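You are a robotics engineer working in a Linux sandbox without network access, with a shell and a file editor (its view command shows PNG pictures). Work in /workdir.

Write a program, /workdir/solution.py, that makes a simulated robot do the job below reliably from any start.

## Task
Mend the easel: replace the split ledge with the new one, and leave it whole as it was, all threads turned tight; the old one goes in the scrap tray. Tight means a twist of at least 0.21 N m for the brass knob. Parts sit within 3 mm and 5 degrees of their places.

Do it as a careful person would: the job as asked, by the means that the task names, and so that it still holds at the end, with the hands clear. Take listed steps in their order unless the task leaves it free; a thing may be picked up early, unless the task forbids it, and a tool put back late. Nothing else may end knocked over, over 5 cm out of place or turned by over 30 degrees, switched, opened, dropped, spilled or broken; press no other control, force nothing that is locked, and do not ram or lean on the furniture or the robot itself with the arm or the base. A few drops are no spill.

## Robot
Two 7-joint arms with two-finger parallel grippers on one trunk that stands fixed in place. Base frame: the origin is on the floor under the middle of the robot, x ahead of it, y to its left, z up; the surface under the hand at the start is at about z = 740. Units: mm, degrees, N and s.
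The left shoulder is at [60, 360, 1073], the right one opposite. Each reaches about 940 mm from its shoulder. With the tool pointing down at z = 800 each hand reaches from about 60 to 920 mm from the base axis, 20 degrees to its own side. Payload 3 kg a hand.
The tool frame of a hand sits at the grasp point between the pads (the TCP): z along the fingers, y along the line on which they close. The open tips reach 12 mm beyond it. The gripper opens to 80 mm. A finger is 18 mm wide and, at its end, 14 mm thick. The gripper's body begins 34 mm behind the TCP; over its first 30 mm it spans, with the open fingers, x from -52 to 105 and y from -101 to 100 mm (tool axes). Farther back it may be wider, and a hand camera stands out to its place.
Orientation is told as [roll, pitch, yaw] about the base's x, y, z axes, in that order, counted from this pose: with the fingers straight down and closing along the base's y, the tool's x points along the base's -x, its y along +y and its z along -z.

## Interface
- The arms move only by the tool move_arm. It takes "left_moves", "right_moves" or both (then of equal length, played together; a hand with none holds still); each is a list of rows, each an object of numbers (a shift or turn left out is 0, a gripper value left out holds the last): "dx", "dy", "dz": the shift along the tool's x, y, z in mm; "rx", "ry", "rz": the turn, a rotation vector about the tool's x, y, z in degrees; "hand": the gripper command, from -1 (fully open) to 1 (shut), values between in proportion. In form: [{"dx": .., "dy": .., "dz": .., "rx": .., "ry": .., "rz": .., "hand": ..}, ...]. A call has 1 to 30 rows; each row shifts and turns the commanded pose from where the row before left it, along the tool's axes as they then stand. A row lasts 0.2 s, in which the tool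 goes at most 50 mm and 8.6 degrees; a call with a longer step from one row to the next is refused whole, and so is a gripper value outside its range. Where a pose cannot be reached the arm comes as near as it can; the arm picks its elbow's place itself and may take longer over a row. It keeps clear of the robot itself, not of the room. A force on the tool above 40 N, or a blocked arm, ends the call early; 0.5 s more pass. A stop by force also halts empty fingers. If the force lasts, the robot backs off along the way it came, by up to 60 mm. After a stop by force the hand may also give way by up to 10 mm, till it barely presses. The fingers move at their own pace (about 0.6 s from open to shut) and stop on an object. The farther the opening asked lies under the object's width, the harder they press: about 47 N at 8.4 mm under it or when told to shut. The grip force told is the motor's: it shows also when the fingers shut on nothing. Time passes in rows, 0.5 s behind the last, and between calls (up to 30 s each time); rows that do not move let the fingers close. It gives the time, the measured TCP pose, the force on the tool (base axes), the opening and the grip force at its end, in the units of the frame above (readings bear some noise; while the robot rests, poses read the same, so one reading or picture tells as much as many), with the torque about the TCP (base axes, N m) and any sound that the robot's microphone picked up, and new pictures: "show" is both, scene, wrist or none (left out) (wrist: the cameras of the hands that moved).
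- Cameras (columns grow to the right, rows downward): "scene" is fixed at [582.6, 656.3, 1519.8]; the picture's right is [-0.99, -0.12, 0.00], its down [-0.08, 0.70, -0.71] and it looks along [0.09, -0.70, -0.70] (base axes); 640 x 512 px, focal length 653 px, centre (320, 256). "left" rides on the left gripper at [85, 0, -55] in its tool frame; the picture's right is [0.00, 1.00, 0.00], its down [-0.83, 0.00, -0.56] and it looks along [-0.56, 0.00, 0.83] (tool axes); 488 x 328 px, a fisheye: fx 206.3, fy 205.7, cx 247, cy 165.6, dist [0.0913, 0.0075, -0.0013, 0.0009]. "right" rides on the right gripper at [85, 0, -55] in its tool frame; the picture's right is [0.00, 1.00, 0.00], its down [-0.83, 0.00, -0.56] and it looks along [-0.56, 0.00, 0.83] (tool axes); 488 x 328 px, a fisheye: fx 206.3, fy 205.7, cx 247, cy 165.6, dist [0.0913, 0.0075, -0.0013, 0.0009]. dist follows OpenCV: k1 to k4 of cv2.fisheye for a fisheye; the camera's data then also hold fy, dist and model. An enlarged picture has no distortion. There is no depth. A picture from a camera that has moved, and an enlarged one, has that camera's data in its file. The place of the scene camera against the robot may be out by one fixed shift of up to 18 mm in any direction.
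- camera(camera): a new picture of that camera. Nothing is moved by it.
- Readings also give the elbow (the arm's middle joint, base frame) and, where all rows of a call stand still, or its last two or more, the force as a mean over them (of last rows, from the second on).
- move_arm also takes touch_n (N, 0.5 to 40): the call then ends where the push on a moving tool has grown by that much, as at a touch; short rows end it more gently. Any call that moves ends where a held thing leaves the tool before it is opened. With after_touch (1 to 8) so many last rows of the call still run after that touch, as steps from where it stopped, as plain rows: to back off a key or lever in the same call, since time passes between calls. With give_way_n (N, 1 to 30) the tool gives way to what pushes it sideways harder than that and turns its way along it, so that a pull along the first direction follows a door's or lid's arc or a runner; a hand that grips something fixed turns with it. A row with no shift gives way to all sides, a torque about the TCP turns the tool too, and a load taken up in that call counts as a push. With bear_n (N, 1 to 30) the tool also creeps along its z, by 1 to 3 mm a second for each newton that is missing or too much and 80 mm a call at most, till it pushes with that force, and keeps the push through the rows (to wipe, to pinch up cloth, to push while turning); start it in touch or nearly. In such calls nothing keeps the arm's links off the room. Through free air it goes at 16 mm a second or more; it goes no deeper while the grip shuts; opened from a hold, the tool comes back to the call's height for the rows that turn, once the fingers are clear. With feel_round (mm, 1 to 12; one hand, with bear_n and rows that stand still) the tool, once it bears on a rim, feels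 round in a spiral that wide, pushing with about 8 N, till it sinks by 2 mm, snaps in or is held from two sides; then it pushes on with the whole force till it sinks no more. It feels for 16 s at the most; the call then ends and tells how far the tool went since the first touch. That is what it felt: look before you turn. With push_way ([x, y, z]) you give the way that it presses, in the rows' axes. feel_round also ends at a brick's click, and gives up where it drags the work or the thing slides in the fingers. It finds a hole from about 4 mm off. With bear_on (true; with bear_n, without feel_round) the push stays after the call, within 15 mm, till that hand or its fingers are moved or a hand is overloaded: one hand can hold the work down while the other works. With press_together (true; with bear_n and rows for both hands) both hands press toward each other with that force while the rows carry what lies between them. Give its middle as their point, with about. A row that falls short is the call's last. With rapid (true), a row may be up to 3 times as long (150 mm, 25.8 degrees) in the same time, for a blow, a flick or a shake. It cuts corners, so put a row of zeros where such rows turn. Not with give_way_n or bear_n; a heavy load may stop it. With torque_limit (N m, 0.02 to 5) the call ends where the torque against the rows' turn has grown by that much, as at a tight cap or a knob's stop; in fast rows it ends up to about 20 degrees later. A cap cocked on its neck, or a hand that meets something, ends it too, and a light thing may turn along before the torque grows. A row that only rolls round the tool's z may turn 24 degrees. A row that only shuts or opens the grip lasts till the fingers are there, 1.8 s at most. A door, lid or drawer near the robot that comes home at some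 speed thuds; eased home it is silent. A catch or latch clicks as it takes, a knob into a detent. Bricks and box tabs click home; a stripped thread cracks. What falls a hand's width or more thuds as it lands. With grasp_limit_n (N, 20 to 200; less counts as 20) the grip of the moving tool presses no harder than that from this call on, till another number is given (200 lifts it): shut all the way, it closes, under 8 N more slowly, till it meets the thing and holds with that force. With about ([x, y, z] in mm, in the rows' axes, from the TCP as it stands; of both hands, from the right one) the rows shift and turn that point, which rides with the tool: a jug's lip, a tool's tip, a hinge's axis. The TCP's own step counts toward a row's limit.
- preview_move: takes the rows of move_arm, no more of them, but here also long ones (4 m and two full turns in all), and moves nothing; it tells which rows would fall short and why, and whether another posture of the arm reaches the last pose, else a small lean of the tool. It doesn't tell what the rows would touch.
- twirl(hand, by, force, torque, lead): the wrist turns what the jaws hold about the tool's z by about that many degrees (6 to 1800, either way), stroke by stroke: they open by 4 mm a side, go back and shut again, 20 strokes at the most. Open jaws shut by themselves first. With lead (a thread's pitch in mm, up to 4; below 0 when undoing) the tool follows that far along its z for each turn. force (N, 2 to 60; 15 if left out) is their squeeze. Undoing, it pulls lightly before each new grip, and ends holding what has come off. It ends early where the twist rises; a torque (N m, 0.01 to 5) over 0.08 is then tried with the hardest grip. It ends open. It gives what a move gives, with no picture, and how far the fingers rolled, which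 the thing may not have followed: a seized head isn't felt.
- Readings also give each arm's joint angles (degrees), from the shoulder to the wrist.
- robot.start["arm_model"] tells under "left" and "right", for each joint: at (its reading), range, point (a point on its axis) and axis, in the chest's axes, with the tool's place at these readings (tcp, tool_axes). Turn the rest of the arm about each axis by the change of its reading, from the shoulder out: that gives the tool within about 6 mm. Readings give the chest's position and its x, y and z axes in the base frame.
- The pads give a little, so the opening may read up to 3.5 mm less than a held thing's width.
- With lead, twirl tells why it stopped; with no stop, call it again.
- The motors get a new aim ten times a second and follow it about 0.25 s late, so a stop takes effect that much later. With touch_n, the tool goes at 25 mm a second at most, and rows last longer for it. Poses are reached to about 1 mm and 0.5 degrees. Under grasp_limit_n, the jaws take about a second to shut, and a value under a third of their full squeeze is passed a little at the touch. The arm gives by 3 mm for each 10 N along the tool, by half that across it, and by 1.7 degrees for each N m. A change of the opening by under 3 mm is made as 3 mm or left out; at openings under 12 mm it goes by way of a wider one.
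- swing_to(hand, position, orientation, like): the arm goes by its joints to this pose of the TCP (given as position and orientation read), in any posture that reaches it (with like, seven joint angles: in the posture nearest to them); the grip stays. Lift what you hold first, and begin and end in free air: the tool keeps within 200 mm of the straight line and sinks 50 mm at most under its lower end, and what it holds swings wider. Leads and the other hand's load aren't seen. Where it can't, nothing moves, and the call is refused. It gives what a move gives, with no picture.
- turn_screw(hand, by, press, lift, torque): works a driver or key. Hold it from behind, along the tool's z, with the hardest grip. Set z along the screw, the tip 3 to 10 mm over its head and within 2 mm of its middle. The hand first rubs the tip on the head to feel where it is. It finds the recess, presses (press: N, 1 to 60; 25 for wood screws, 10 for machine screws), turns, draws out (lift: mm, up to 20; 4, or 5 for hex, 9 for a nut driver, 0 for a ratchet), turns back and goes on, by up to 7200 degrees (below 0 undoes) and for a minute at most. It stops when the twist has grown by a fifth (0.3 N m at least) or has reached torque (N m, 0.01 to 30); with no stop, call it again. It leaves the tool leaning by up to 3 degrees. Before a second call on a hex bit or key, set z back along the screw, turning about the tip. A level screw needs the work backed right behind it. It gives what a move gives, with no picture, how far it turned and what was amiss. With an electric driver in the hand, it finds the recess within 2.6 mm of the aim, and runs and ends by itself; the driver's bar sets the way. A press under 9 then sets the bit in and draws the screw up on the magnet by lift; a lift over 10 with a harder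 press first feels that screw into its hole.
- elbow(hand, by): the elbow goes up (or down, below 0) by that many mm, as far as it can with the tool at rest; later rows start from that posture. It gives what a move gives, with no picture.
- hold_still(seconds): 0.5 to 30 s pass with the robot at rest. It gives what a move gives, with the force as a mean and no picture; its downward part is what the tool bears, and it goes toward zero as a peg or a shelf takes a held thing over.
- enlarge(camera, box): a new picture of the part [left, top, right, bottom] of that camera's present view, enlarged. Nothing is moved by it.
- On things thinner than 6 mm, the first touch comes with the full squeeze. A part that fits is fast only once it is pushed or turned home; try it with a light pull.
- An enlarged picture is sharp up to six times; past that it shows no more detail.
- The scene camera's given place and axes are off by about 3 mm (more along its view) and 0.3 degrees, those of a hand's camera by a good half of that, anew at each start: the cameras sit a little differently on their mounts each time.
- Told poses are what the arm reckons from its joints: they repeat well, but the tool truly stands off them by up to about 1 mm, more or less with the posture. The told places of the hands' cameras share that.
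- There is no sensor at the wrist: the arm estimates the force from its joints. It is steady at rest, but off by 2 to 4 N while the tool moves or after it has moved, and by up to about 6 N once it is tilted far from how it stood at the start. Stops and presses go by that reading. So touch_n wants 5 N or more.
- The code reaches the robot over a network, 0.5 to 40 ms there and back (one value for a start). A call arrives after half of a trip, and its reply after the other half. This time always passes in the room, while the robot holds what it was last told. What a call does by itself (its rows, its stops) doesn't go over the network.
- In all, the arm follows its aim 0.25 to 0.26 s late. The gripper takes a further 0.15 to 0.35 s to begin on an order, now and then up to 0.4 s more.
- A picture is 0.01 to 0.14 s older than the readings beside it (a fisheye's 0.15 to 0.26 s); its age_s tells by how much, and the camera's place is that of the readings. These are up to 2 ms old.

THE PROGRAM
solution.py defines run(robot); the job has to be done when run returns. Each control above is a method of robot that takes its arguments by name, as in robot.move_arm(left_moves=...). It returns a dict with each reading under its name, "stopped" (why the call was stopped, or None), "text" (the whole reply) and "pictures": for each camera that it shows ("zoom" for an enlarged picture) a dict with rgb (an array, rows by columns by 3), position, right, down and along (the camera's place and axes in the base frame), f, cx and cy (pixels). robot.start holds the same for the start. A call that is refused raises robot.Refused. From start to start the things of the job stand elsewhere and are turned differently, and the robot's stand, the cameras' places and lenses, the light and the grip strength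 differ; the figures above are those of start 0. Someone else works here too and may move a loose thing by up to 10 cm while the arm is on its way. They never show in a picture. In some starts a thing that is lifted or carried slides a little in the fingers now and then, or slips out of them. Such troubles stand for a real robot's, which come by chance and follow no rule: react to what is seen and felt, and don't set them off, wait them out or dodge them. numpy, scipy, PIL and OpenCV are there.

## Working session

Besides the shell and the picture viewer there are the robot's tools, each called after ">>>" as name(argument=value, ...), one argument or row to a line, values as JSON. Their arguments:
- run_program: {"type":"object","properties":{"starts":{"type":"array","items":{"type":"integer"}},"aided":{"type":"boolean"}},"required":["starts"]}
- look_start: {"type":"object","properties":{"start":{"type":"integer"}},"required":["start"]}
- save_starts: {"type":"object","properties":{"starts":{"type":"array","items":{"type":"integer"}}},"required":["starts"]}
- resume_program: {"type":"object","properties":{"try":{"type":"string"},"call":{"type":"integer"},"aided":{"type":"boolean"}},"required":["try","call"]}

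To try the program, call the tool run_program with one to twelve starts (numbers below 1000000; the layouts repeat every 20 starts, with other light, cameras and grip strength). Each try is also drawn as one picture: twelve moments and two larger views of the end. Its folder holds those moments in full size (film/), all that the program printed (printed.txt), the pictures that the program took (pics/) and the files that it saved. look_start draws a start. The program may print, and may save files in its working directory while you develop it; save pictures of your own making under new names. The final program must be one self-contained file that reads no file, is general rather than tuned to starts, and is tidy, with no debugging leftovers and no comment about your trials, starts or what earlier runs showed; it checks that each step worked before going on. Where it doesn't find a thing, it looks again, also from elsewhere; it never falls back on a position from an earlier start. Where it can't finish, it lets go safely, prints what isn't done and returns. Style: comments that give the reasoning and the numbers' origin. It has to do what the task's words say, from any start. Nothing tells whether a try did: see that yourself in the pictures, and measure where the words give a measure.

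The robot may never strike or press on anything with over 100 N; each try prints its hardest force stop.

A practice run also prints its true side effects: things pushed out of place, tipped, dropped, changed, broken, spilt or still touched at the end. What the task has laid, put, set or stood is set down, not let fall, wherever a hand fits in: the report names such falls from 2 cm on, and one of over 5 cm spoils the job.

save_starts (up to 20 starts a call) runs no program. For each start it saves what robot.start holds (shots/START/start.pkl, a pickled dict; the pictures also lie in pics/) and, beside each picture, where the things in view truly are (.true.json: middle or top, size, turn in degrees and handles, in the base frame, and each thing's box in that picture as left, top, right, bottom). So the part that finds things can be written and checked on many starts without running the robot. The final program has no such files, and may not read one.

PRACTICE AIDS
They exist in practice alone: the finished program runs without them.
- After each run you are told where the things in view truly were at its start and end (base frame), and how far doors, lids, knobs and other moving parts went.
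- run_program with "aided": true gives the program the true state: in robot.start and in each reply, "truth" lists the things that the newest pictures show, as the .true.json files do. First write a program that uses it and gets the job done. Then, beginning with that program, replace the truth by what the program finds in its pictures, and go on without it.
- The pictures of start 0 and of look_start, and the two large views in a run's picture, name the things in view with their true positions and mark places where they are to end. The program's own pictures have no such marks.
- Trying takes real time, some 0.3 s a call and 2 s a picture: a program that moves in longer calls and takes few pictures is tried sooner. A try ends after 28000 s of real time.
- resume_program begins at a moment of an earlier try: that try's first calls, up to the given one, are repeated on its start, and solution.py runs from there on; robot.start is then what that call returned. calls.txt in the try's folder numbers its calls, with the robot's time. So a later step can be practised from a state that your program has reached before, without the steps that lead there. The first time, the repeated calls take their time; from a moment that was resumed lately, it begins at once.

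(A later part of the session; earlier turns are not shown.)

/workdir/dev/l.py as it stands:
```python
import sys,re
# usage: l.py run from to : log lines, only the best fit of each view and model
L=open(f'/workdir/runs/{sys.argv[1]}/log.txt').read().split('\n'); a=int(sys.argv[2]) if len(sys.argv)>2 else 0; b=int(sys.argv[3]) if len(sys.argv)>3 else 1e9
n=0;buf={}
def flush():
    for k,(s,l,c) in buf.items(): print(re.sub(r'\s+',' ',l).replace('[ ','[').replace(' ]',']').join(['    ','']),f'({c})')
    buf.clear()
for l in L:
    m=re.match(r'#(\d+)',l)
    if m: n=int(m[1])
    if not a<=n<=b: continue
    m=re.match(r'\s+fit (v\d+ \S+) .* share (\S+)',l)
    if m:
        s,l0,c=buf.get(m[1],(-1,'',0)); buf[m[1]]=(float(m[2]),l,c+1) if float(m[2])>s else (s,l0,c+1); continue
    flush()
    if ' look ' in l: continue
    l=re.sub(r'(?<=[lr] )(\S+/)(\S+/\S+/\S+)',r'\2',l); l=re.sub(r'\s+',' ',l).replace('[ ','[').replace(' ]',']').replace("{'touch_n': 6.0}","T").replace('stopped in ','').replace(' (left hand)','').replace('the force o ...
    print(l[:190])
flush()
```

View /workdir/runs/015_start8/film.png

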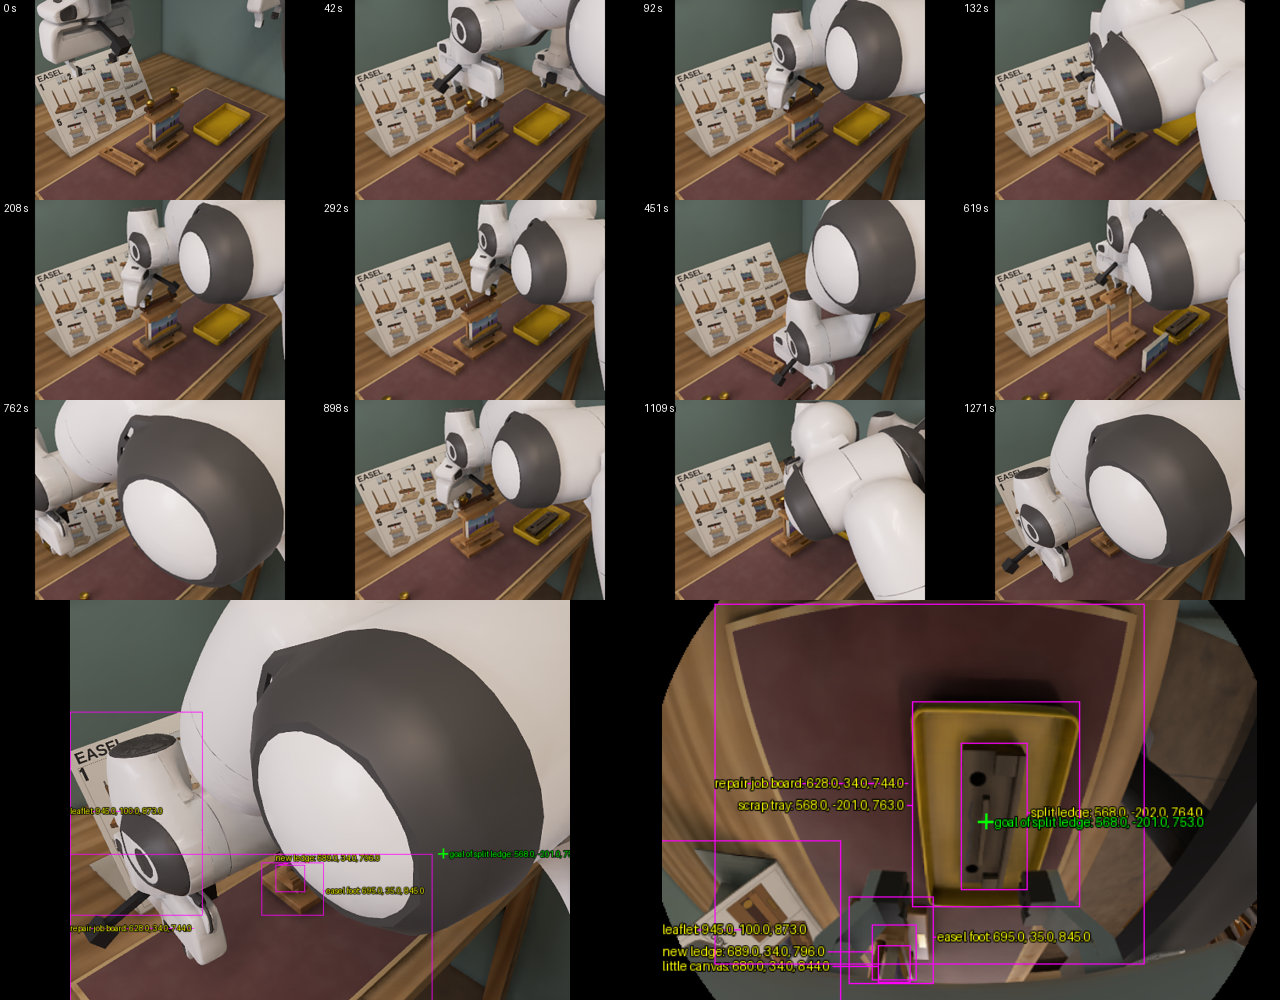

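```bash
cd /workdir; python3 dev/l.py 015_start8 33 122 | cut -c1-150 | sed 's/take_off\///; s/unscrew\///; s/begin_stroke\///'
```

```text
#33 60s l reach_round/feel_to/move T [673.1 89.2 960.1] [0.2 -0.3 -90.2] F[-0.2 -0.2 1.4] Tz 0.0 w46.0 g0.0 q7 -61 
#34 61s l reach_round/feel_to/move T [673. 89.1 952.9] [-0.2 0.1 -90.2] F[-0.6 -0.5 1.] Tz -0.01 w46.0 g0.0 q7 -61 
     fit v35 KNOB [672.51 89.1 933.73] [0. 0. -0.14] share 0.96 moved [0.02 2.13 1.92] (3)
#36 62s l set_fingers [673. 89.1 953.1] [-0.2 0.1 -90.1] F[-0.5 -0.6 0.9] Tz 0.0 w46.0 g0.0 q7 -61 
#37 64s l roll [672.8 89.9 952.7] [-0.1 0. -163.8] F[-0.2 -0.3 0.1] Tz -0.06 w46.0 g0.1 q7 -130 
     fit v38 KNOB [673.1 89.46 933.68] [0. 0. -0.2] share 0.92 moved [0.59 0.36 -0.05] (3)
#39 66s l set_fingers [672.7 90.1 952.7] [-0.1 0. -163.7] F[-0.9 0. 0.5] Tz -0.04 w26.6 g46.8 q7 -130 
#40 70s l roll [672.3 89.8 953.2] [0. 0.1 16.8] F[-3.1 1.4 0.3] Tz -0.04 w26.6 g47.0 q7 40 
#41 71s l set_fingers [673.1 89.2 952.9] [0. 0.1 16.3] F[-0.7 1. 0.7] Tz -0.07 w45.8 g0.1 q7 40 
#42 74s l roll [672.6 89.7 953.2] [-0.2 0.1 -158.3] F[-1.8 -0.5 1.] Tz -0.17 w45.8 g0.0 q7 -125 
     fit v43 KNOB [673.97 89.59 934.08] [0. 0. -73.8] share 0.96 moved [0.86 0.12 0.39] (3)
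#44 76s l centre_on/move T [674. 89.9 953.1] [-0.2 0.1 -158.3] F[-1.8 -0.5 -0.3] Tz -0.05 w45.8 g0.1 q7 -125 
#45 77s l set_fingers [674.1 90.5 952.7] [-0.2 0. -158.3] F[-3.4 1.4 0.] Tz -0.03 w26.8 g27.8 q7 -125 
#46 81s l roll [673.7 89.8 953.4] [0.1 0.3 21.6] F[-5.5 1.3 1.7] Tz -0.13 w26.8 g27.4 q7 45 
#47 82s l set_fingers [674.2 89.8 953.2] [0. 0.2 21.6] F[-1.5 0. 0.8] Tz -0.09 w46.0 g0.1 q7 45 
#48 86s l roll [674.2 89.8 952.7] [-0.1 0.1 -157.7] F[-0.9 1. 0.4] Tz -0.13 w46.0 g0.1 q7 -124 
     fit v49 KNOB [674.42 89.43 934.69] [0. 0. -68.3] share 0.94 moved [0.45 -0.16 0.6] (3)
#50 87s l centre_on/move T [674.3 90. 953.8] [-0.1 0.1 -157.7] F[-0.8 2. 0.2] Tz -0.13 w46.0 g0.1 q7 -124 
#51 88s l set_fingers [674.7 90.4 954.] [0.1 -0.4 -157.6] F[-3.1 3.7 0.5] Tz -0.19 w27.1 g27.6 q7 -124 
#52 92s l roll [674.3 90. 954.5] [0. 0.2 22.4] F[-3.8 2.1 3.1] Tz -0.03 w27.1 g27.8 q7 46 
#53 94s l set_fingers [674.3 90. 954.5] [0. 0.2 22.4] F[-0.8 0.2 1.] Tz -0.04 w46.2 g0.1 q7 46 
#54 97s l roll [674.1 89.2 953.9] [0.1 0. -158.4] F[-1.4 -0.1 0.8] Tz -0.07 w46.2 g0.0 q7 -124 
     fit v55 KNOB [676.11 89.94 935.4] [0. 0. -67.7] share 0.94 moved [-2.06 -0.82 -1.97] (3)
#56 98s l centre_on/move T [676.6 89.9 954.] [0.1 0. -158.3] F[-1.6 0.1 0.4] Tz -0.11 w46.2 g0.1 q7 -124 
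#57 100s l set_fingers [676.6 91.2 953.7] [0. 0. -158.3] F[-2.9 3.3 0.8] Tz -0.09 w27.1 g27.9 q7 -124 
#58 104s l roll [676.1 90.5 954.2] [0.1 0.1 21.6] F[-3.3 3.9 1.] Tz -0.07 w27.1 g27.9 q7 45 
#59 106s l set_fingers [676. 90.5 954.2] [0.1 0.1 21.6] F[-0.9 0.9 0.4] Tz -0.07 w46.2 g0.0 q7 45 
#60 109s l roll [676.9 90.2 954.4] [0.1 0. -158.4] F[-0.1 0. 0.9] Tz -0.15 w46.2 g0.1 q7 -124 
     fit v61 KNOB [677.8 90.23 935.72] [0. 0. -68.4] share 0.94 moved [1.69 0.29 0.32] (3)
#62 110s l centre_on/move T [676.9 90.2 954.5] [0.1 0. -158.4] F[-0.1 -0.1 0.9] Tz -0.15 w46.2 g0.1 q7 -124 
#63 112s l set_fingers [676.9 90.8 954.] [0. 0. -158.3] F[-3.1 1.7 1.4] Tz -0.21 w27.1 g27.8 q7 -124 
#64 115s l roll [678.1 91.3 954.6] [-0.1 0.1 22.2] F[1.8 1.3 0.] Tz -0.15 w27.1 g28.2 q7 46 
#65 116s l set_fingers [676.9 90.4 954.4] [-0.1 0.1 21.7] F[-0.8 -0.2 0.9] Tz -0.15 w46.2 g0.1 q7 45 
#66 120s l roll [677.1 90. 954.] [-0.1 0. -158.8] F[-1.5 -0.4 1.4] Tz -0.15 w46.2 g0.1 q7 -124 
     fit v67 KNOB [678.13 90.52 936.33] [0. 0. -68.4] share 0.95 moved [-2.09 -0.79 -1.97] (3)
#68 121s l centre_on/move T [678.7 90.7 956.] [0. 0. -158.7] F[-1.1 0.3 1.] Tz -0.1 w46.2 g0.0 q7 -125 
#69 123s l set_fingers [678.4 91.4 955.7] [-0.1 0. -158.6] F[-2.1 4.9 0.7] Tz -0.11 w27.1 g27.9 q7 -124 
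#70 127s l roll [678. 90.9 956.2] [0. 0.1 21.6] F[-4.3 2.9 2.7] Tz -0.09 w27.1 g27.5 q7 45 
#71 128s l set_fingers [677.9 91. 956.2] [-0.1 0.1 21.6] F[-0.8 0.3 0.3] Tz -0.1 w46.2 g0.1 q7 45 
#72 132s l roll [678.7 90.5 955.7] [-0.1 -0.1 -158.5] F[-0.7 0.9 0.9] Tz -0.07 w46.2 g0.1 q7 -124 
     fit v73 KNOB [679.66 90.72 936.69] [0. 0. -68.8] share 0.96 moved [1.53 0.2 0.36] (3)
#74 133s l centre_on/move T [679.5 91.2 955.9] [-0.1 -0.2 -158.4] F[-0.7 0.5 1.2] Tz 0.01 w46.2 g0.0 q7 -124 
#75 135s l set_fingers [679.7 91.8 955.5] [0. 0. -158.3] F[-0.7 3.1 0.5] Tz -0.13 w27.1 g27.6 q7 -124 
#76 138s l roll [678.7 91.1 956.2] [0.1 0.1 21.3] F[-4.6 3.3 2.7] Tz -0.11 w27.1 g28.3 q7 45 
#77 140s l set_fingers [678.5 91.2 956.2] [0.1 0. 21.3] F[-1.1 1.1 0.4] Tz -0.17 w46.2 g0.0 q7 45 
#78 143s l roll [679.6 90.8 955.2] [-0.1 0. -158.3] F[-1.6 0.9 1.4] Tz -0.06 w46.2 g0.1 q7 -124 
     fit v79 KNOB [679.95 90.77 937.17] [0. 0. -68.5] share 0.94 moved [0.28 0.05 0.48] (3)
#80 145s l centre_on/move T [679.7 90.7 956.5] [-0.1 0. -158.3] F[-2.2 0.1 1.3] Tz -0.2 w46.2 g0.1 q7 -124 
#81 146s l set_fingers [679.7 91.6 956.5] [0.4 0.2 -158.2] F[-1.5 4.3 0.6] Tz -0.09 w27.1 g27.5 q7 -124 
#82 150s l roll [679.6 91.3 957.] [0.1 0.1 21.6] F[-3.8 2.4 0.7] Tz -0.15 w27.1 g27.4 q7 45 
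#83 151s l set_fingers [679.6 91.3 957.] [0.1 0. 21.6] F[-0.5 -0.2 0.1] Tz -0.13 w46.2 g0.1 q7 45 
#84 155s l roll [679.7 90. 956.5] [0.1 0. -158.5] F[-0.6 -0.5 0.3] Tz -0.08 w46.2 g0.0 q7 -124 
     fit v85 KNOB [680.51 90.81 937.67] [0. 0. -68.3] share 0.94 moved [0.56 0.05 0.51] (3)
#86 156s l centre_on/move T [680.8 91.5 956.9] [0.1 0. -158.4] F[-1.1 0.7 -0.2] Tz -0.12 w46.2 g0.1 q7 -124 
#87 158s l set_fingers [680.7 92. 956.8] [0.1 0. -158.4] F[-0.6 1.2 -0.7] Tz -0.15 w27.1 g28.1 q7 -124 
#88 161s l roll [679.7 91.1 957.4] [-0.1 0. 21.9] F[-4. -0.5 1.9] Tz -0.12 w27.1 g28.2 q7 46 
#89 163s l clasp/set_fingers [679.6 91.1 957.3] [0. 0. 21.8] F[-3.4 -0.5 0.6] Tz -0.13 w26.8 g45.8 q7 45 
#90 164s l comes_off [680.2 91.1 957.4] [0. 0.1 21.7] F[-2.9 -0.5 -2.2] Tz -0.13 w26.8 g45.4 q7 45 
#91 165s l comes_off/feel_to/move T [680.4 93.6 957.7] [0.1 0. 21.5] F[-2.7 4. 0.5] Tz -0.11 w26.8 g45.7 q7 45 STOP row 3: touch; the commanded pose n
#92 166s l comes_off/feel_to/move T [680.8 92.6 958.6] [0.1 -0.1 21.8] F[-0.3 3.1 -2.4] Tz -0.11 w26.8 g45.9 q7 45 STOP row 4: touch; the commanded po
#93 167s l comes_off [681.4 93.1 958.3] [-0.1 -0.1 21.9] F[-3.3 5.9 1.3] Tz -0.06 w26.8 g46.0 q7 45 
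#94 168s l set_fingers [681.2 92.8 958.4] [-0.3 -0.1 21.8] F[-1.1 0.4 0.6] Tz -0.05 w46.0 g0.0 q7 45 
#95 172s l roll [680.5 91.6 956.1] [0.1 0.2 -158.3] F[-1.1 -0.8 0.5] Tz -0.14 w46.0 g0.0 q7 -124 
     fit v96 KNOB [683.68 94.61 938.14] [0. 0. -68.5] share 0.95 moved [-2.04 -0.77 -2.01] (3)
#97 174s l centre_on/move T [683.3 94.2 957.3] [0.3 -0.2 -158.2] F[-0.2 -0.3 1.1] Tz -0.07 w46.0 g0.2 q7 -125 
#98 175s l set_fingers [684.1 95.8 957.3] [0.2 -0.2 -158.2] F[-1.2 3.3 1.] Tz -0.08 w27.1 g27.7 q7 -125 
#99 179s l roll [683.7 95. 957.8] [-0.2 0.1 21.8] F[-4.3 3.1 3.2] Tz -0.07 w27.1 g28.0 q7 45 
#100 180s l clasp/set_fingers [683.8 95. 957.8] [-0.1 0.1 21.8] F[-4.6 3.1 3.3] Tz -0.09 w26.8 g45.5 q7 45 
#101 181s l comes_off [683.8 94.9 957.8] [-0.1 0.1 21.8] F[-3.3 2.6 -2.1] Tz -0.09 w26.8 g46.4 q7 45 
#102 182s l comes_off [683.9 94.9 957.8] [-0.1 0.1 21.8] F[-5.2 3.5 3.2] Tz -0.08 w26.8 g46.0 q7 45 
#103 183s l set_fingers [683.8 94.9 957.8] [-0.2 0.1 21.8] F[-1.7 0.7 0.9] Tz -0.07 w46.0 g0.1 q7 45 
#104 187s l roll [683.9 94.2 956.8] [0.2 -0.1 -158.2] F[-1. 0.2 -0.2] Tz -0.04 w46.0 g0.0 q7 -124 
     fit v105 KNOB [685.46 94.68 938.86] [0. 0. -68.3] share 0.94 moved [-2.07 -0.82 -1.96] (3)
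#106 188s l centre_on/move T [685.4 95.1 958.6] [0.2 -0.1 -158.2] F[-1.3 -0.1 -1.1] Tz -0.19 w46.0 g0.1 q7 -125 
#107 190s l set_fingers [685.4 95.5 958.6] [0.1 -0.2 -158.2] F[-4.1 1.7 0.2] Tz -0.18 w27.1 g27.7 q7 -125 
#108 193s l roll [685.4 95.3 959.1] [0.2 0. 22.2] F[-3.8 2.5 2.5] Tz -0.15 w27.1 g27.9 q7 45 
#109 195s l clasp/set_fingers [685.4 95.2 959.1] [0.2 0. 21.9] F[-3.7 2.7 2.1] Tz -0.15 w26.8 g46.1 q7 45 
#110 196s l comes_off [685.5 95.2 959.1] [0.2 0. 21.9] F[-2.2 2. -3.1] Tz -0.13 w26.8 g46.2 q7 45 
#111 196s l comes_off [685.7 95.2 959.1] [0.2 0. 21.8] F[-4.1 2.5 2.] Tz -0.14 w26.8 g46.0 q7 45 
#112 198s l set_fingers [685.2 95.2 959.1] [0.2 0. 21.7] F[-0.5 0. 0.1] Tz -0.16 w46.0 g0.1 q7 45 
#113 201s l roll [685.8 95.1 958.] [0. -0.1 -158.3] F[-0.1 -0.4 0.8] Tz -0.09 w46.0 g0.1 q7 -125 
     fit v114 KNOB [686.13 94.49 938.94] [0. 0. -68.2] share 0.93 moved [0.67 -0.19 0.08] (3)
#115 203s l set_fingers [685.8 95.5 958.1] [0. -0.1 -158.2] F[-0.4 0.5 0.8] Tz -0.04 w27.1 g27.5 q7 -125 
#116 207s l roll [685.5 95.4 958.5] [-0.2 0.2 21.8] F[-1.2 -0.4 1.1] Tz -0.1 w27.1 g28.0 q7 45 
#117 208s l clasp/set_fingers [685.5 95.4 958.5] [-0.2 0.2 21.8] F[-1.3 -0.6 0.9] Tz -0.09 w26.8 g45.9 q7 45 
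#118 209s l comes_off [685.6 95.5 960.5] [-0.2 0.2 21.8] F[-1.9 -0.5 0.5] Tz -0.14 w26.8 g46.0 q7 45 
#119 211s l comes_off/feel_to/move T [685.3 95.1 969.1] [-0.2 0.2 21.8] F[-0.5 -0.4 -0.3] Tz -0.18 w26.8 g46.1 q7 45 
#120 212s l draw_off/feel_to/move T [685.4 94.9 969.7] [-0.2 0.2 21.8] F[0.1 0.3 -0.4] Tz -0.17 w26.8 g45.7 q7 45 
#121 213s l withdraw/rise/move [685.2 94.9 982.5] [-0.1 0.2 21.8] F[-0.6 0. -1.1] Tz -0.18 w26.8 g46.2 q7 45 
== park left
#122 217s l go/travel/move [683.3 414.3 983.9] [0. -0.1 -89.6] F[-0.9 -0.3 0.8] Tz -0.05 w26.8 g45.6 q7 -93 
```

```bash
cd /workdir; python3 dev/l.py 015_start5 255 283 | cut -c1-200 | head -70
```

```text
#255 437s l go/travel/move [297.1 128.3 975.1] [0. 0.1 -86.1] F[-0.2 -0.5 0.1] Tz 0.12 w23.1 g43.3 q7 -42 
#256 439s l go/travel/move [296.2 126.8 812.9] [-0.4 -0.1 -85.7] F[-1.7 0.2 -0.1] Tz 0.28 w23.1 g42.9 q7 -42 
== see_load left
     fit v257 CROWN [295.63 127.12 800.63] [-0.74 -0. 4.14] share 0.92 moved [-0.52 0.24 0.6] (1)
 in hand [0.53 -0.54 -1.22] [-0.38 -0.64 0.17]
#258 442s l set_down/feel_to/move T [296.7 126.9 769.8] [-0.3 1. -85.7] F[1. 0.6 0.8] Tz 0.18 w23.1 g43.5 q7 -38 
#259 444s l set_down/feel_to/move T [297.1 126.8 761.6] [-0.3 0.4 -85.7] F[0.6 2.1 0.7] Tz 0.29 w23.1 g43.1 q7 -39 STOP row 7: touch; the commanded pose now li 
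#260 445s l set_down/feel_to/move T [297.1 126.7 761.6] [-0.3 0.4 -85.7] F[0.7 2.1 0.6] Tz 0.3 w23.1 g42.6 q7 -39 STOP row 2: touch; the commanded pose now li 
#261 446s l set_down/let_go/set_fingers [297.5 127.3 761.6] [-0.3 0.5 -85.9] F[-2.4 0.7 0.5] Tz 0.18 w41.8 g0.2 q7 -39 
#262 447s l withdraw/rise/move [296.5 127. 811.3] [-0.4 0.5 -85.9] F[-1.4 0.2 0.] Tz 0.16 w42.2 g0.1 q7 -40 
== take_off canvas holder
#263 448s l pick/reach_round/set_fingers [296.6 127. 811.3] [-0.4 0.5 -85.9] F[-1.4 0.2 0.] Tz 0.16 w66.0 g0.0 q7 -40 
#264 450s l go/travel/move [296.8 126.3 975.9] [-0.4 0.5 -85.9] F[-0.8 -0.4 -1.1] Tz 0.16 w66.0 g0.1 q7 -42 
#265 453s l go/travel/move [456.7 -22.1 1004.4] [0. 0.3 -85.9] F[-0.5 -0.8 -1.] Tz 0.13 w66.0 g0.0 q7 -42 
     fit v266 EASEL [467.47 -21.5 749.6] [0. 0. 3.97] share 0.56 moved [-0.12 -0.7 0.] (3)
#267 459s l go/travel/move [456.9 -21.9 937.6] [0.1 -0.3 -85.9] F[1.5 -0.1 0.] Tz 0.25 w66.0 g0.2 q7 -42 
#268 461s l reach_round/feel_to/move T [456.7 -22. 914.4] [-0.3 0. -85.9] F[0.3 -1.4 -0.2] Tz 0.21 w66.0 g0.1 q7 -42 
#269 462s l reach_round/feel_to/move T [456.2 -22.8 906.2] [0. 0.4 -86.4] F[-0.1 0.7 0.8] Tz 0.25 w66.0 g0.1 q7 -41 
     fit v270 HOLDER [467.67 -21.17 889.37] [0. 0. 4.07] share 0.95 moved [0.2 0.33 -0.23] (3)
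#271 464s l reach_round/centre_on/move T [456.8 -21.9 906.2] [0.1 -0.3 -85.9] F[-0.7 0.4 0.3] Tz 0.21 w66.0 g0.2 q7 -41 
#272 465s l pick/clasp/set_fingers [457. -21.9 906.1] [0.1 -0.3 -85.9] F[-0.5 0.4 0.3] Tz 0.2 w47.3 g42.7 q7 -41 
#273 469s l draw_off/feel_to/move T [455.7 -21.7 972.2] [0.1 -0.3 -85.9] F[-0.7 -1. -1.1] Tz 0.16 w47.3 g42.4 q7 -42 
#274 470s l withdraw/rise/move [456.2 -21.7 981.1] [0.1 -0.3 -85.9] F[1. 0.5 -0.3] Tz 0.13 w47.3 g42.7 q7 -42 
== park left
#275 473s l go/travel/move [306.1 298. 981.1] [-8.9 -0.1 -85.9] F[-0.4 -1.4 -1.1] Tz 0.14 w47.3 g42.6 q7 -67 
#276 475s l go/travel/move [306. 297.8 820.1] [-9.2 -0.5 -85.9] F[-1.9 1. -0.5] Tz 0.23 w47.3 g42.4 q7 -47 
== see_load left
     fit v277 HOLDER [313.79 298.65 801.58] [-0.66 9.28 3.95] share 0.89 moved [-0.35 0.37 -0.23] (1)
 in hand [0.41 -0.28 0.01] [0.09 0.18 0.09]
#278 477s l set_down/feel_to/move T [306.9 298.2 810.3] [-9.2 -0.5 -85.9] F[-0.5 0.4 -0.2] Tz 0.28 w47.3 g43.2 q7 -51 
!! park Setback('the left arm fell short of its aim')
time: 476.9
left_position: [306.9, 298.2, 810.3]
left_orientation: [-9.2, -0.5, -85.9]
left_ft_force: [-0.5, 0.4, -0.2]
left_wrist_torque: [-0.16, -0.05, 0.28]
left_gripper_width: 47.3
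left_grip_force: 43.2
left_joint angles: [79.9, -13.5, -81.2, 173.8, -35.5, 21.4, -51.3]
left_elbow: [130.0, 435.1, 1383.1]
left hand out of reach, approached as far as the arm can: row 3 (row 3: the arm would meet the robot's body; short by 4.0 mm and 0.0 degrees)
right_position: [369.3, -314.3, 889.9]
right_orientation: [-0.1, -0.2, 89.9]
right_ft_force: [-0.5, -1.2, 0.1]
right_wrist_torque: [0.14, -0.07, 0.16]
right_gripper_width: 79.9
right_grip_force: 0.0
right_joint angles: [9.4, -19.4, -1.2, 171.7, -0.6, 27.6, -81.2]
right_elbow: [34.0, -366.0, 1397.9]
left joints allow a turn about the tool's z of: [0.0, -170.0]
chest position: [-0.0, -0.2, 1072.9]
chest axes: [[1.0, 0.0, 0.0], [0.0, 1.0, 0.0], [0.0, 0.0, 1.0]]
!! take_off Setback('the left arm fell short of its aim')
time: 476.9
left_position: [306.9, 298.2, 810.3]
left_orientation: [-9.2, -0.5, -85.9]
left_ft_force: [-0.5, 0.4, -0.2]
left_wrist_torque: [-0.16, -0.05, 0.28]
left_gripper_width: 47.3
left_grip_force: 43.2
left_joint angles: [79.9, -13.5, -81.2, 173.8, -35.5, 21.4, -51.3]
left_elbow: [130.0, 435.1, 1383.1]
left hand out of reach, approached as far as the arm can: row 3 (row 3: the arm would meet the robot's body; short by 4.0 mm and 0.0 degrees)
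right_position: [369.3, -314.3, 889.9]
right_orientation: [-0.1, -0.2, 89.9]
right_ft_force: [-0.5, -1.2, 0.1]
right_wrist_torque: [0.14, -0.07, 0.16]
right_gripper_width: 79.9
right_grip_force: 0.0
right_joint angles: [9.4, -19.4, -1.2, 171.7, -0.6, 27.6, -81.2]
```

```bash
cd /workdir; python3 dev/l.py 015_start14 322 370 | cut -c1-170; python3 dev/l.py 015_start14 20 30 | cut -c1-170
```

```text
#322 570s r go/travel/move [408.3 -207.5 827.9] [0. -0.3 90.1] F[0.7 0.7 -0.4] Tz -0.01 w29.3 g35.2 q7 -66 
== see_load right
     fit v323 LEDGE [428.83 -199.4 800.72] [0.07 0.29 0.01] share 0.67 moved [0.47 0.06 -0.07] (1)
 in hand [-0.06 -0.67 0.09] [-0.29 0.23 0.1]
#324 573s r set_down/feel_to/move T [408. -208. 789.3] [0.1 -0.3 90.1] F[-0.4 0.1 -1.] Tz 0.02 w29.3 g35.2 q7 -63 
#325 574s r set_down/feel_to/move T [407.8 -208. 779.8] [-0.3 -0.1 90.5] F[1.2 0.4 -1.3] Tz -0.07 w29.3 g35.2 q7 -61 STOP row 7 (right hand): touch; the commanded pose no
#326 576s r set_down/feel_to/move T [407.9 -207.8 779.7] [-0.3 -0.1 90.5] F[0.6 0.7 -0.1] Tz 0.02 w29.3 g34.5 q7 -61 STOP row 3 (right hand): touch; the commanded pose no
#327 577s r set_down/let_go/set_fingers [407.9 -207.8 779.7] [-0.3 -0.1 90.5] F[0.7 0.8 -0.9] Tz 0.02 w48.4 g0.0 q7 -61 
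#328 578s r withdraw/rise/move [407.9 -208.6 812.8] [-0.3 -0.1 90.5] F[-0.4 0. -1.] Tz -0.13 w48.4 g0.0 q7 -64 
#329 580s r go/travel/move [450. -275.3 890.2] [-0.1 -0.1 93.8] F[0.5 1.5 -1.2] Tz -0.13 w48.4 g0.1 q7 -82 
== put_on new ledge
#330 581s l pick/reach_round/set_fingers [413.1 323. 889.3] [0. -0.2 -86.4] F[3.9 1.1 1.5] Tz 0.07 w47.6 g0.1 q7 -75 
#331 582s l go/travel/move [412.6 323.4 930.3] [0. -0.2 -86.4] F[2.5 1.5 1.7] Tz -0.05 w47.6 g0.0 q7 -73 
#332 587s l go/travel/move [652.5 91.3 931.] [0.2 -0.1 73.8] F[1.2 2.6 -0.1] Tz -0.02 w47.6 g0.1 q7 94 
#333 588s l go/travel/move [652.5 92. 914.4] [-0.1 0.3 74.3] F[1.4 2.4 2.1] Tz 0.07 w47.6 g0.1 q7 94 
     fit v334 LEDGE [636.08 104.43 752.4] [14.38 3.46 163.16] share 0.83 moved [0.9 -0.54 0.09] (3)
#335 589s l go/travel/move [657. 92. 915.1] [9.4 3.6 74.] F[1.4 2.1 0.2] Tz 0.21 w47.6 g0.1 q7 91 
#336 591s l go/travel/move [657.9 91.2 818.5] [9.4 3.6 74.] F[1.8 1.8 0.5] Tz -0.19 w47.6 g0.1 q7 89 
#337 593s l reach_round/feel_to/move T [657.7 91.8 784.5] [9.8 3.9 74.] F[3. 3.8 1.] Tz 0.13 w47.6 g0.2 q7 89 
#338 595s l reach_round/feel_to/move T [657.4 91.7 776.5] [9.4 3.6 74.] F[2.2 1.9 1.8] Tz 0.23 w47.6 g0.1 q7 89 
     fit v339 LEDGE [639.63 92.09 756.12] [14.71 4.73 171.75] share 0.13 moved [-0.37 0.17 0.31] (5)
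!! put_on Setback('the new ledge was no longer where it had been seen')
#340 607s l withdraw/rise/move [657. 91.9 818.2] [9.4 3.6 74.] F[2.7 1.9 0.5] Tz -0.01 w47.6 g0.0 q7 89 
== put_on new ledge
#341 608s l pick/reach_round/set_fingers [657. 92. 818.] [9.4 3.6 74.] F[2.7 1.9 0.5] Tz 0.01 w47.6 g0.0 q7 89 
#342 609s l go/travel/move [657.3 92.8 915.1] [9.4 3.6 74.] F[2.5 0.7 0.2] Tz 0.04 w47.6 g0.1 q7 91 
#343 610s l go/travel/move [653.7 90.7 914.1] [0.1 0.3 74.2] F[3.2 1.2 0.3] Tz 0.13 w47.6 g0.0 q7 94 
     fit v344 LEDGE [641.45 96.04 754.] [9.14 5.95 169.58] share 0.11 moved [0.37 -0.4 1.61] (5)
#345 624s l go/travel/move [653.6 90.8 930.3] [0.2 0.3 74.2] F[2.5 1.2 0.3] Tz 0.13 w47.6 g0.1 q7 94 
#346 629s l go/travel/move [635.6 104.5 1050.3] [0.3 0.2 -90.] F[3.1 1.1 2.] Tz -0.05 w47.6 g0.0 q7 -64 
     fit v347 LEDGE [692.61 83.09 750.2] [0. 0. 177.87] share 0.42 moved [0.53 -5.35 0.] (5)
#348 637s l go/travel/move [712. 70.9 930.2] [0. 0. 88.1] F[0.8 2.1 0.2] Tz -0.02 w47.6 g0.0 q7 106 
#349 639s l go/travel/move [712.4 71.5 846.6] [0.1 0. 88.1] F[2.6 1.9 0.2] Tz 0.06 w47.6 g0.1 q7 105 
     fit v350 LEDGE [692.88 79.48 740.01] [-2.26 0.49 177.43] share 0.86 moved [1.37 1.24 -10.19] (5)
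#351 642s l go/travel/move [711.6 70.6 813.9] [-1.4 0.4 87.2] F[3.1 1. 2.8] Tz 0.12 w47.6 g0.0 q7 104 
#352 644s l reach_round/feel_to/move T [711.8 71.1 794.8] [-1.5 0.4 87.3] F[2.1 1.1 -0.7] Tz 0.07 w47.6 g0.1 q7 104 STOP row 6: touch; the commanded pose now li 
#353 645s l reach_round/feel_to/move T [712.2 70.6 793.6] [-1.9 0.3 87.3] F[2.2 1.7 1.6] Tz 0.26 w47.6 g0.0 q7 104 STOP row 3: touch; the commanded pose now li 
#354 646s l reach_round/feel_to/move T [711.7 70.8 792.2] [-1.7 0.2 87.7] F[2.7 2.3 0.9] Tz 0.05 w47.6 g0.1 q7 104 STOP row 3: touch; the commanded pose now li 
#355 647s l reach_round/feel_to/move T [711.5 70.7 792.2] [-1.2 0.4 87.7] F[2.1 2.5 1.] Tz 0.05 w47.6 g0.0 q7 104 STOP row 2: touch; the commanded pose now li 
!! put_on Setback('something was in the way to the new ledge')
#356 648s l withdraw/rise/move [711.3 70.1 813.] [-1.2 0.4 87.7] F[3.3 1.2 -1.5] Tz -0.1 w47.6 g0.1 q7 104 
== put_on new ledge
#357 649s l pick/reach_round/set_fingers [711.4 70.2 812.8] [-1.2 0.4 87.7] F[3.3 1.3 -1.6] Tz -0.11 w47.6 g0.0 q7 104 
#358 650s l go/travel/move [713.1 71.2 837.4] [0.1 -0.2 87.2] F[3.4 1. -0.8] Tz -0.04 w47.6 g0.0 q7 104 
     fit v359 LEDGE [694.06 78.49 742.15] [-2.53 0.6 177.44] share 0.86 moved [1.21 -1. 2.15] (3)
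#360 651s l go/travel/move [712.4 70. 813.5] [-1.6 0.2 87.7] F[3.2 1.6 1.7] Tz 0.04 w47.6 g0.0 q7 105 
#361 653s l reach_round/feel_to/move T [713. 69.5 791.8] [-2.1 0.5 87.3] F[2.9 1. 0.9] Tz -0.04 w47.6 g0.1 q7 104 STOP row 7: touch; the commanded pose now li 
#362 654s l reach_round/feel_to/move T [713. 69.6 790.9] [-1.9 0.5 87.3] F[2.1 3. 0.9] Tz -0.03 w47.6 g0.1 q7 104 STOP row 2: touch; the commanded pose now li 
#363 656s l reach_round/feel_to/move T [712.6 69.9 788.1] [-1.9 0.6 87.5] F[2.3 1.2 1.3] Tz 0.02 w47.6 g0.0 q7 104 STOP row 5: touch; the commanded pose now li 
#364 657s l reach_round/feel_to/move T [713. 69.7 787.4] [-1.8 0.6 87.6] F[3.5 2.8 -0.2] Tz -0.07 w47.6 g0.1 q7 104 STOP row 3: touch; the commanded pose now li 
!! put_on Setback('something was in the way to the new ledge')
#365 658s l withdraw/rise/move [712.7 69.3 813.4] [-1.5 0.1 87.6] F[2.9 2.3 -0.8] Tz -0.03 w47.6 g0.1 q7 104 
== put_on new ledge
#366 659s l pick/reach_round/set_fingers [712.7 69.3 813.5] [-1.5 0.2 87.6] F[3. 2.3 -0.7] Tz -0.02 w47.6 g0.0 q7 104 
#367 660s l go/travel/move [713.7 70.3 839.] [0.1 0.1 87.5] F[1.5 1.3 1.1] Tz 0.03 w47.6 g0.1 q7 104 
     fit v368 LEDGE [692.68 78.75 741.93] [-2.11 0.49 177.43] share 0.85 moved [-1.38 0.26 -0.21] (3)
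#369 661s l go/travel/move [711.8 70. 813.3] [-1.3 0.4 87.2] F[0.7 2.3 0.6] Tz 0.13 w47.6 g0.1 q7 104 
#370 663s l reach_round/feel_to/move T [712.2 69.8 786.7] [-1.4 0.4 87.2] F[2.3 2.5 1.1] Tz 0.04 w47.6 g0.0 q7 104 STOP row 8: touch; the commanded pose now li 
#20 41s l go/travel/move [443.5 164.9 1049.9] [0. 0. -89.9] F[3.4 1.3 0.9] Tz 0.01 w79.8 g0.0 q7 -66 
#22 43s l go/travel/move [443.6 365. 1050.1] [0. 0.1 -89.9] F[1.8 2.6 3.] Tz 0.01 w79.8 g0.1 q7 -88 
#24 45s l go/travel/move [554. 224.5 1050.] [0. 0.1 -89.9] F[2.2 3.6 1.1] Tz -0.02 w79.8 g0.1 q7 -75 
     fit v25 LEDGE [637.36 105.05 750.2] [0. 0. 165.49] share 0.28 moved [1.45 1.93 0.] (5)
#26 52s l go/travel/move [654.2 92.2 969.3] [0.1 0.2 75.6] F[1.9 3.2 1.8] Tz 0.19 w79.8 g0.0 q7 99 
#27 54s l go/travel/move [654.8 92. 943.9] [-0.2 -0.1 75.4] F[3.8 1.8 1.1] Tz -0.01 w79.8 g0.1 q7 99 
     fit v28 LEDGE [635.18 104.98 752.31] [14.38 3.66 163.04] share 0.82 moved [0.02 1.09 -2.77] (3)
== take_off left knob
#29 55s l unscrew/reach_round/set_fingers [654.8 92. 944.] [-0.3 -0.1 75.4] F[3.9 1.8 1.2] Tz -0.04 w45.8 g0.0 q7 99 
#30 56s l go/travel/move [654.9 92.3 990.] [-0.3 -0.1 75.4] F[0.2 4.1 1.2] Tz -0.15 w45.8 g0.1 q7 99 
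```

```bash
cd /workdir/dev; K=1.0 python3 f.py 4 015_start14 334 339 347 350 015_start4 434 411 374 438; ls ../runs/015_start14/film
```

```text
(976, 1952, 3)
00_0s.png
01_30s.png
02_72s.png
03_97s.png
04_124s.png
05_160s.png
06_224s.png
07_286s.png
08_354s.png
09_443s.png
10_607s.png
11_679s.png
```

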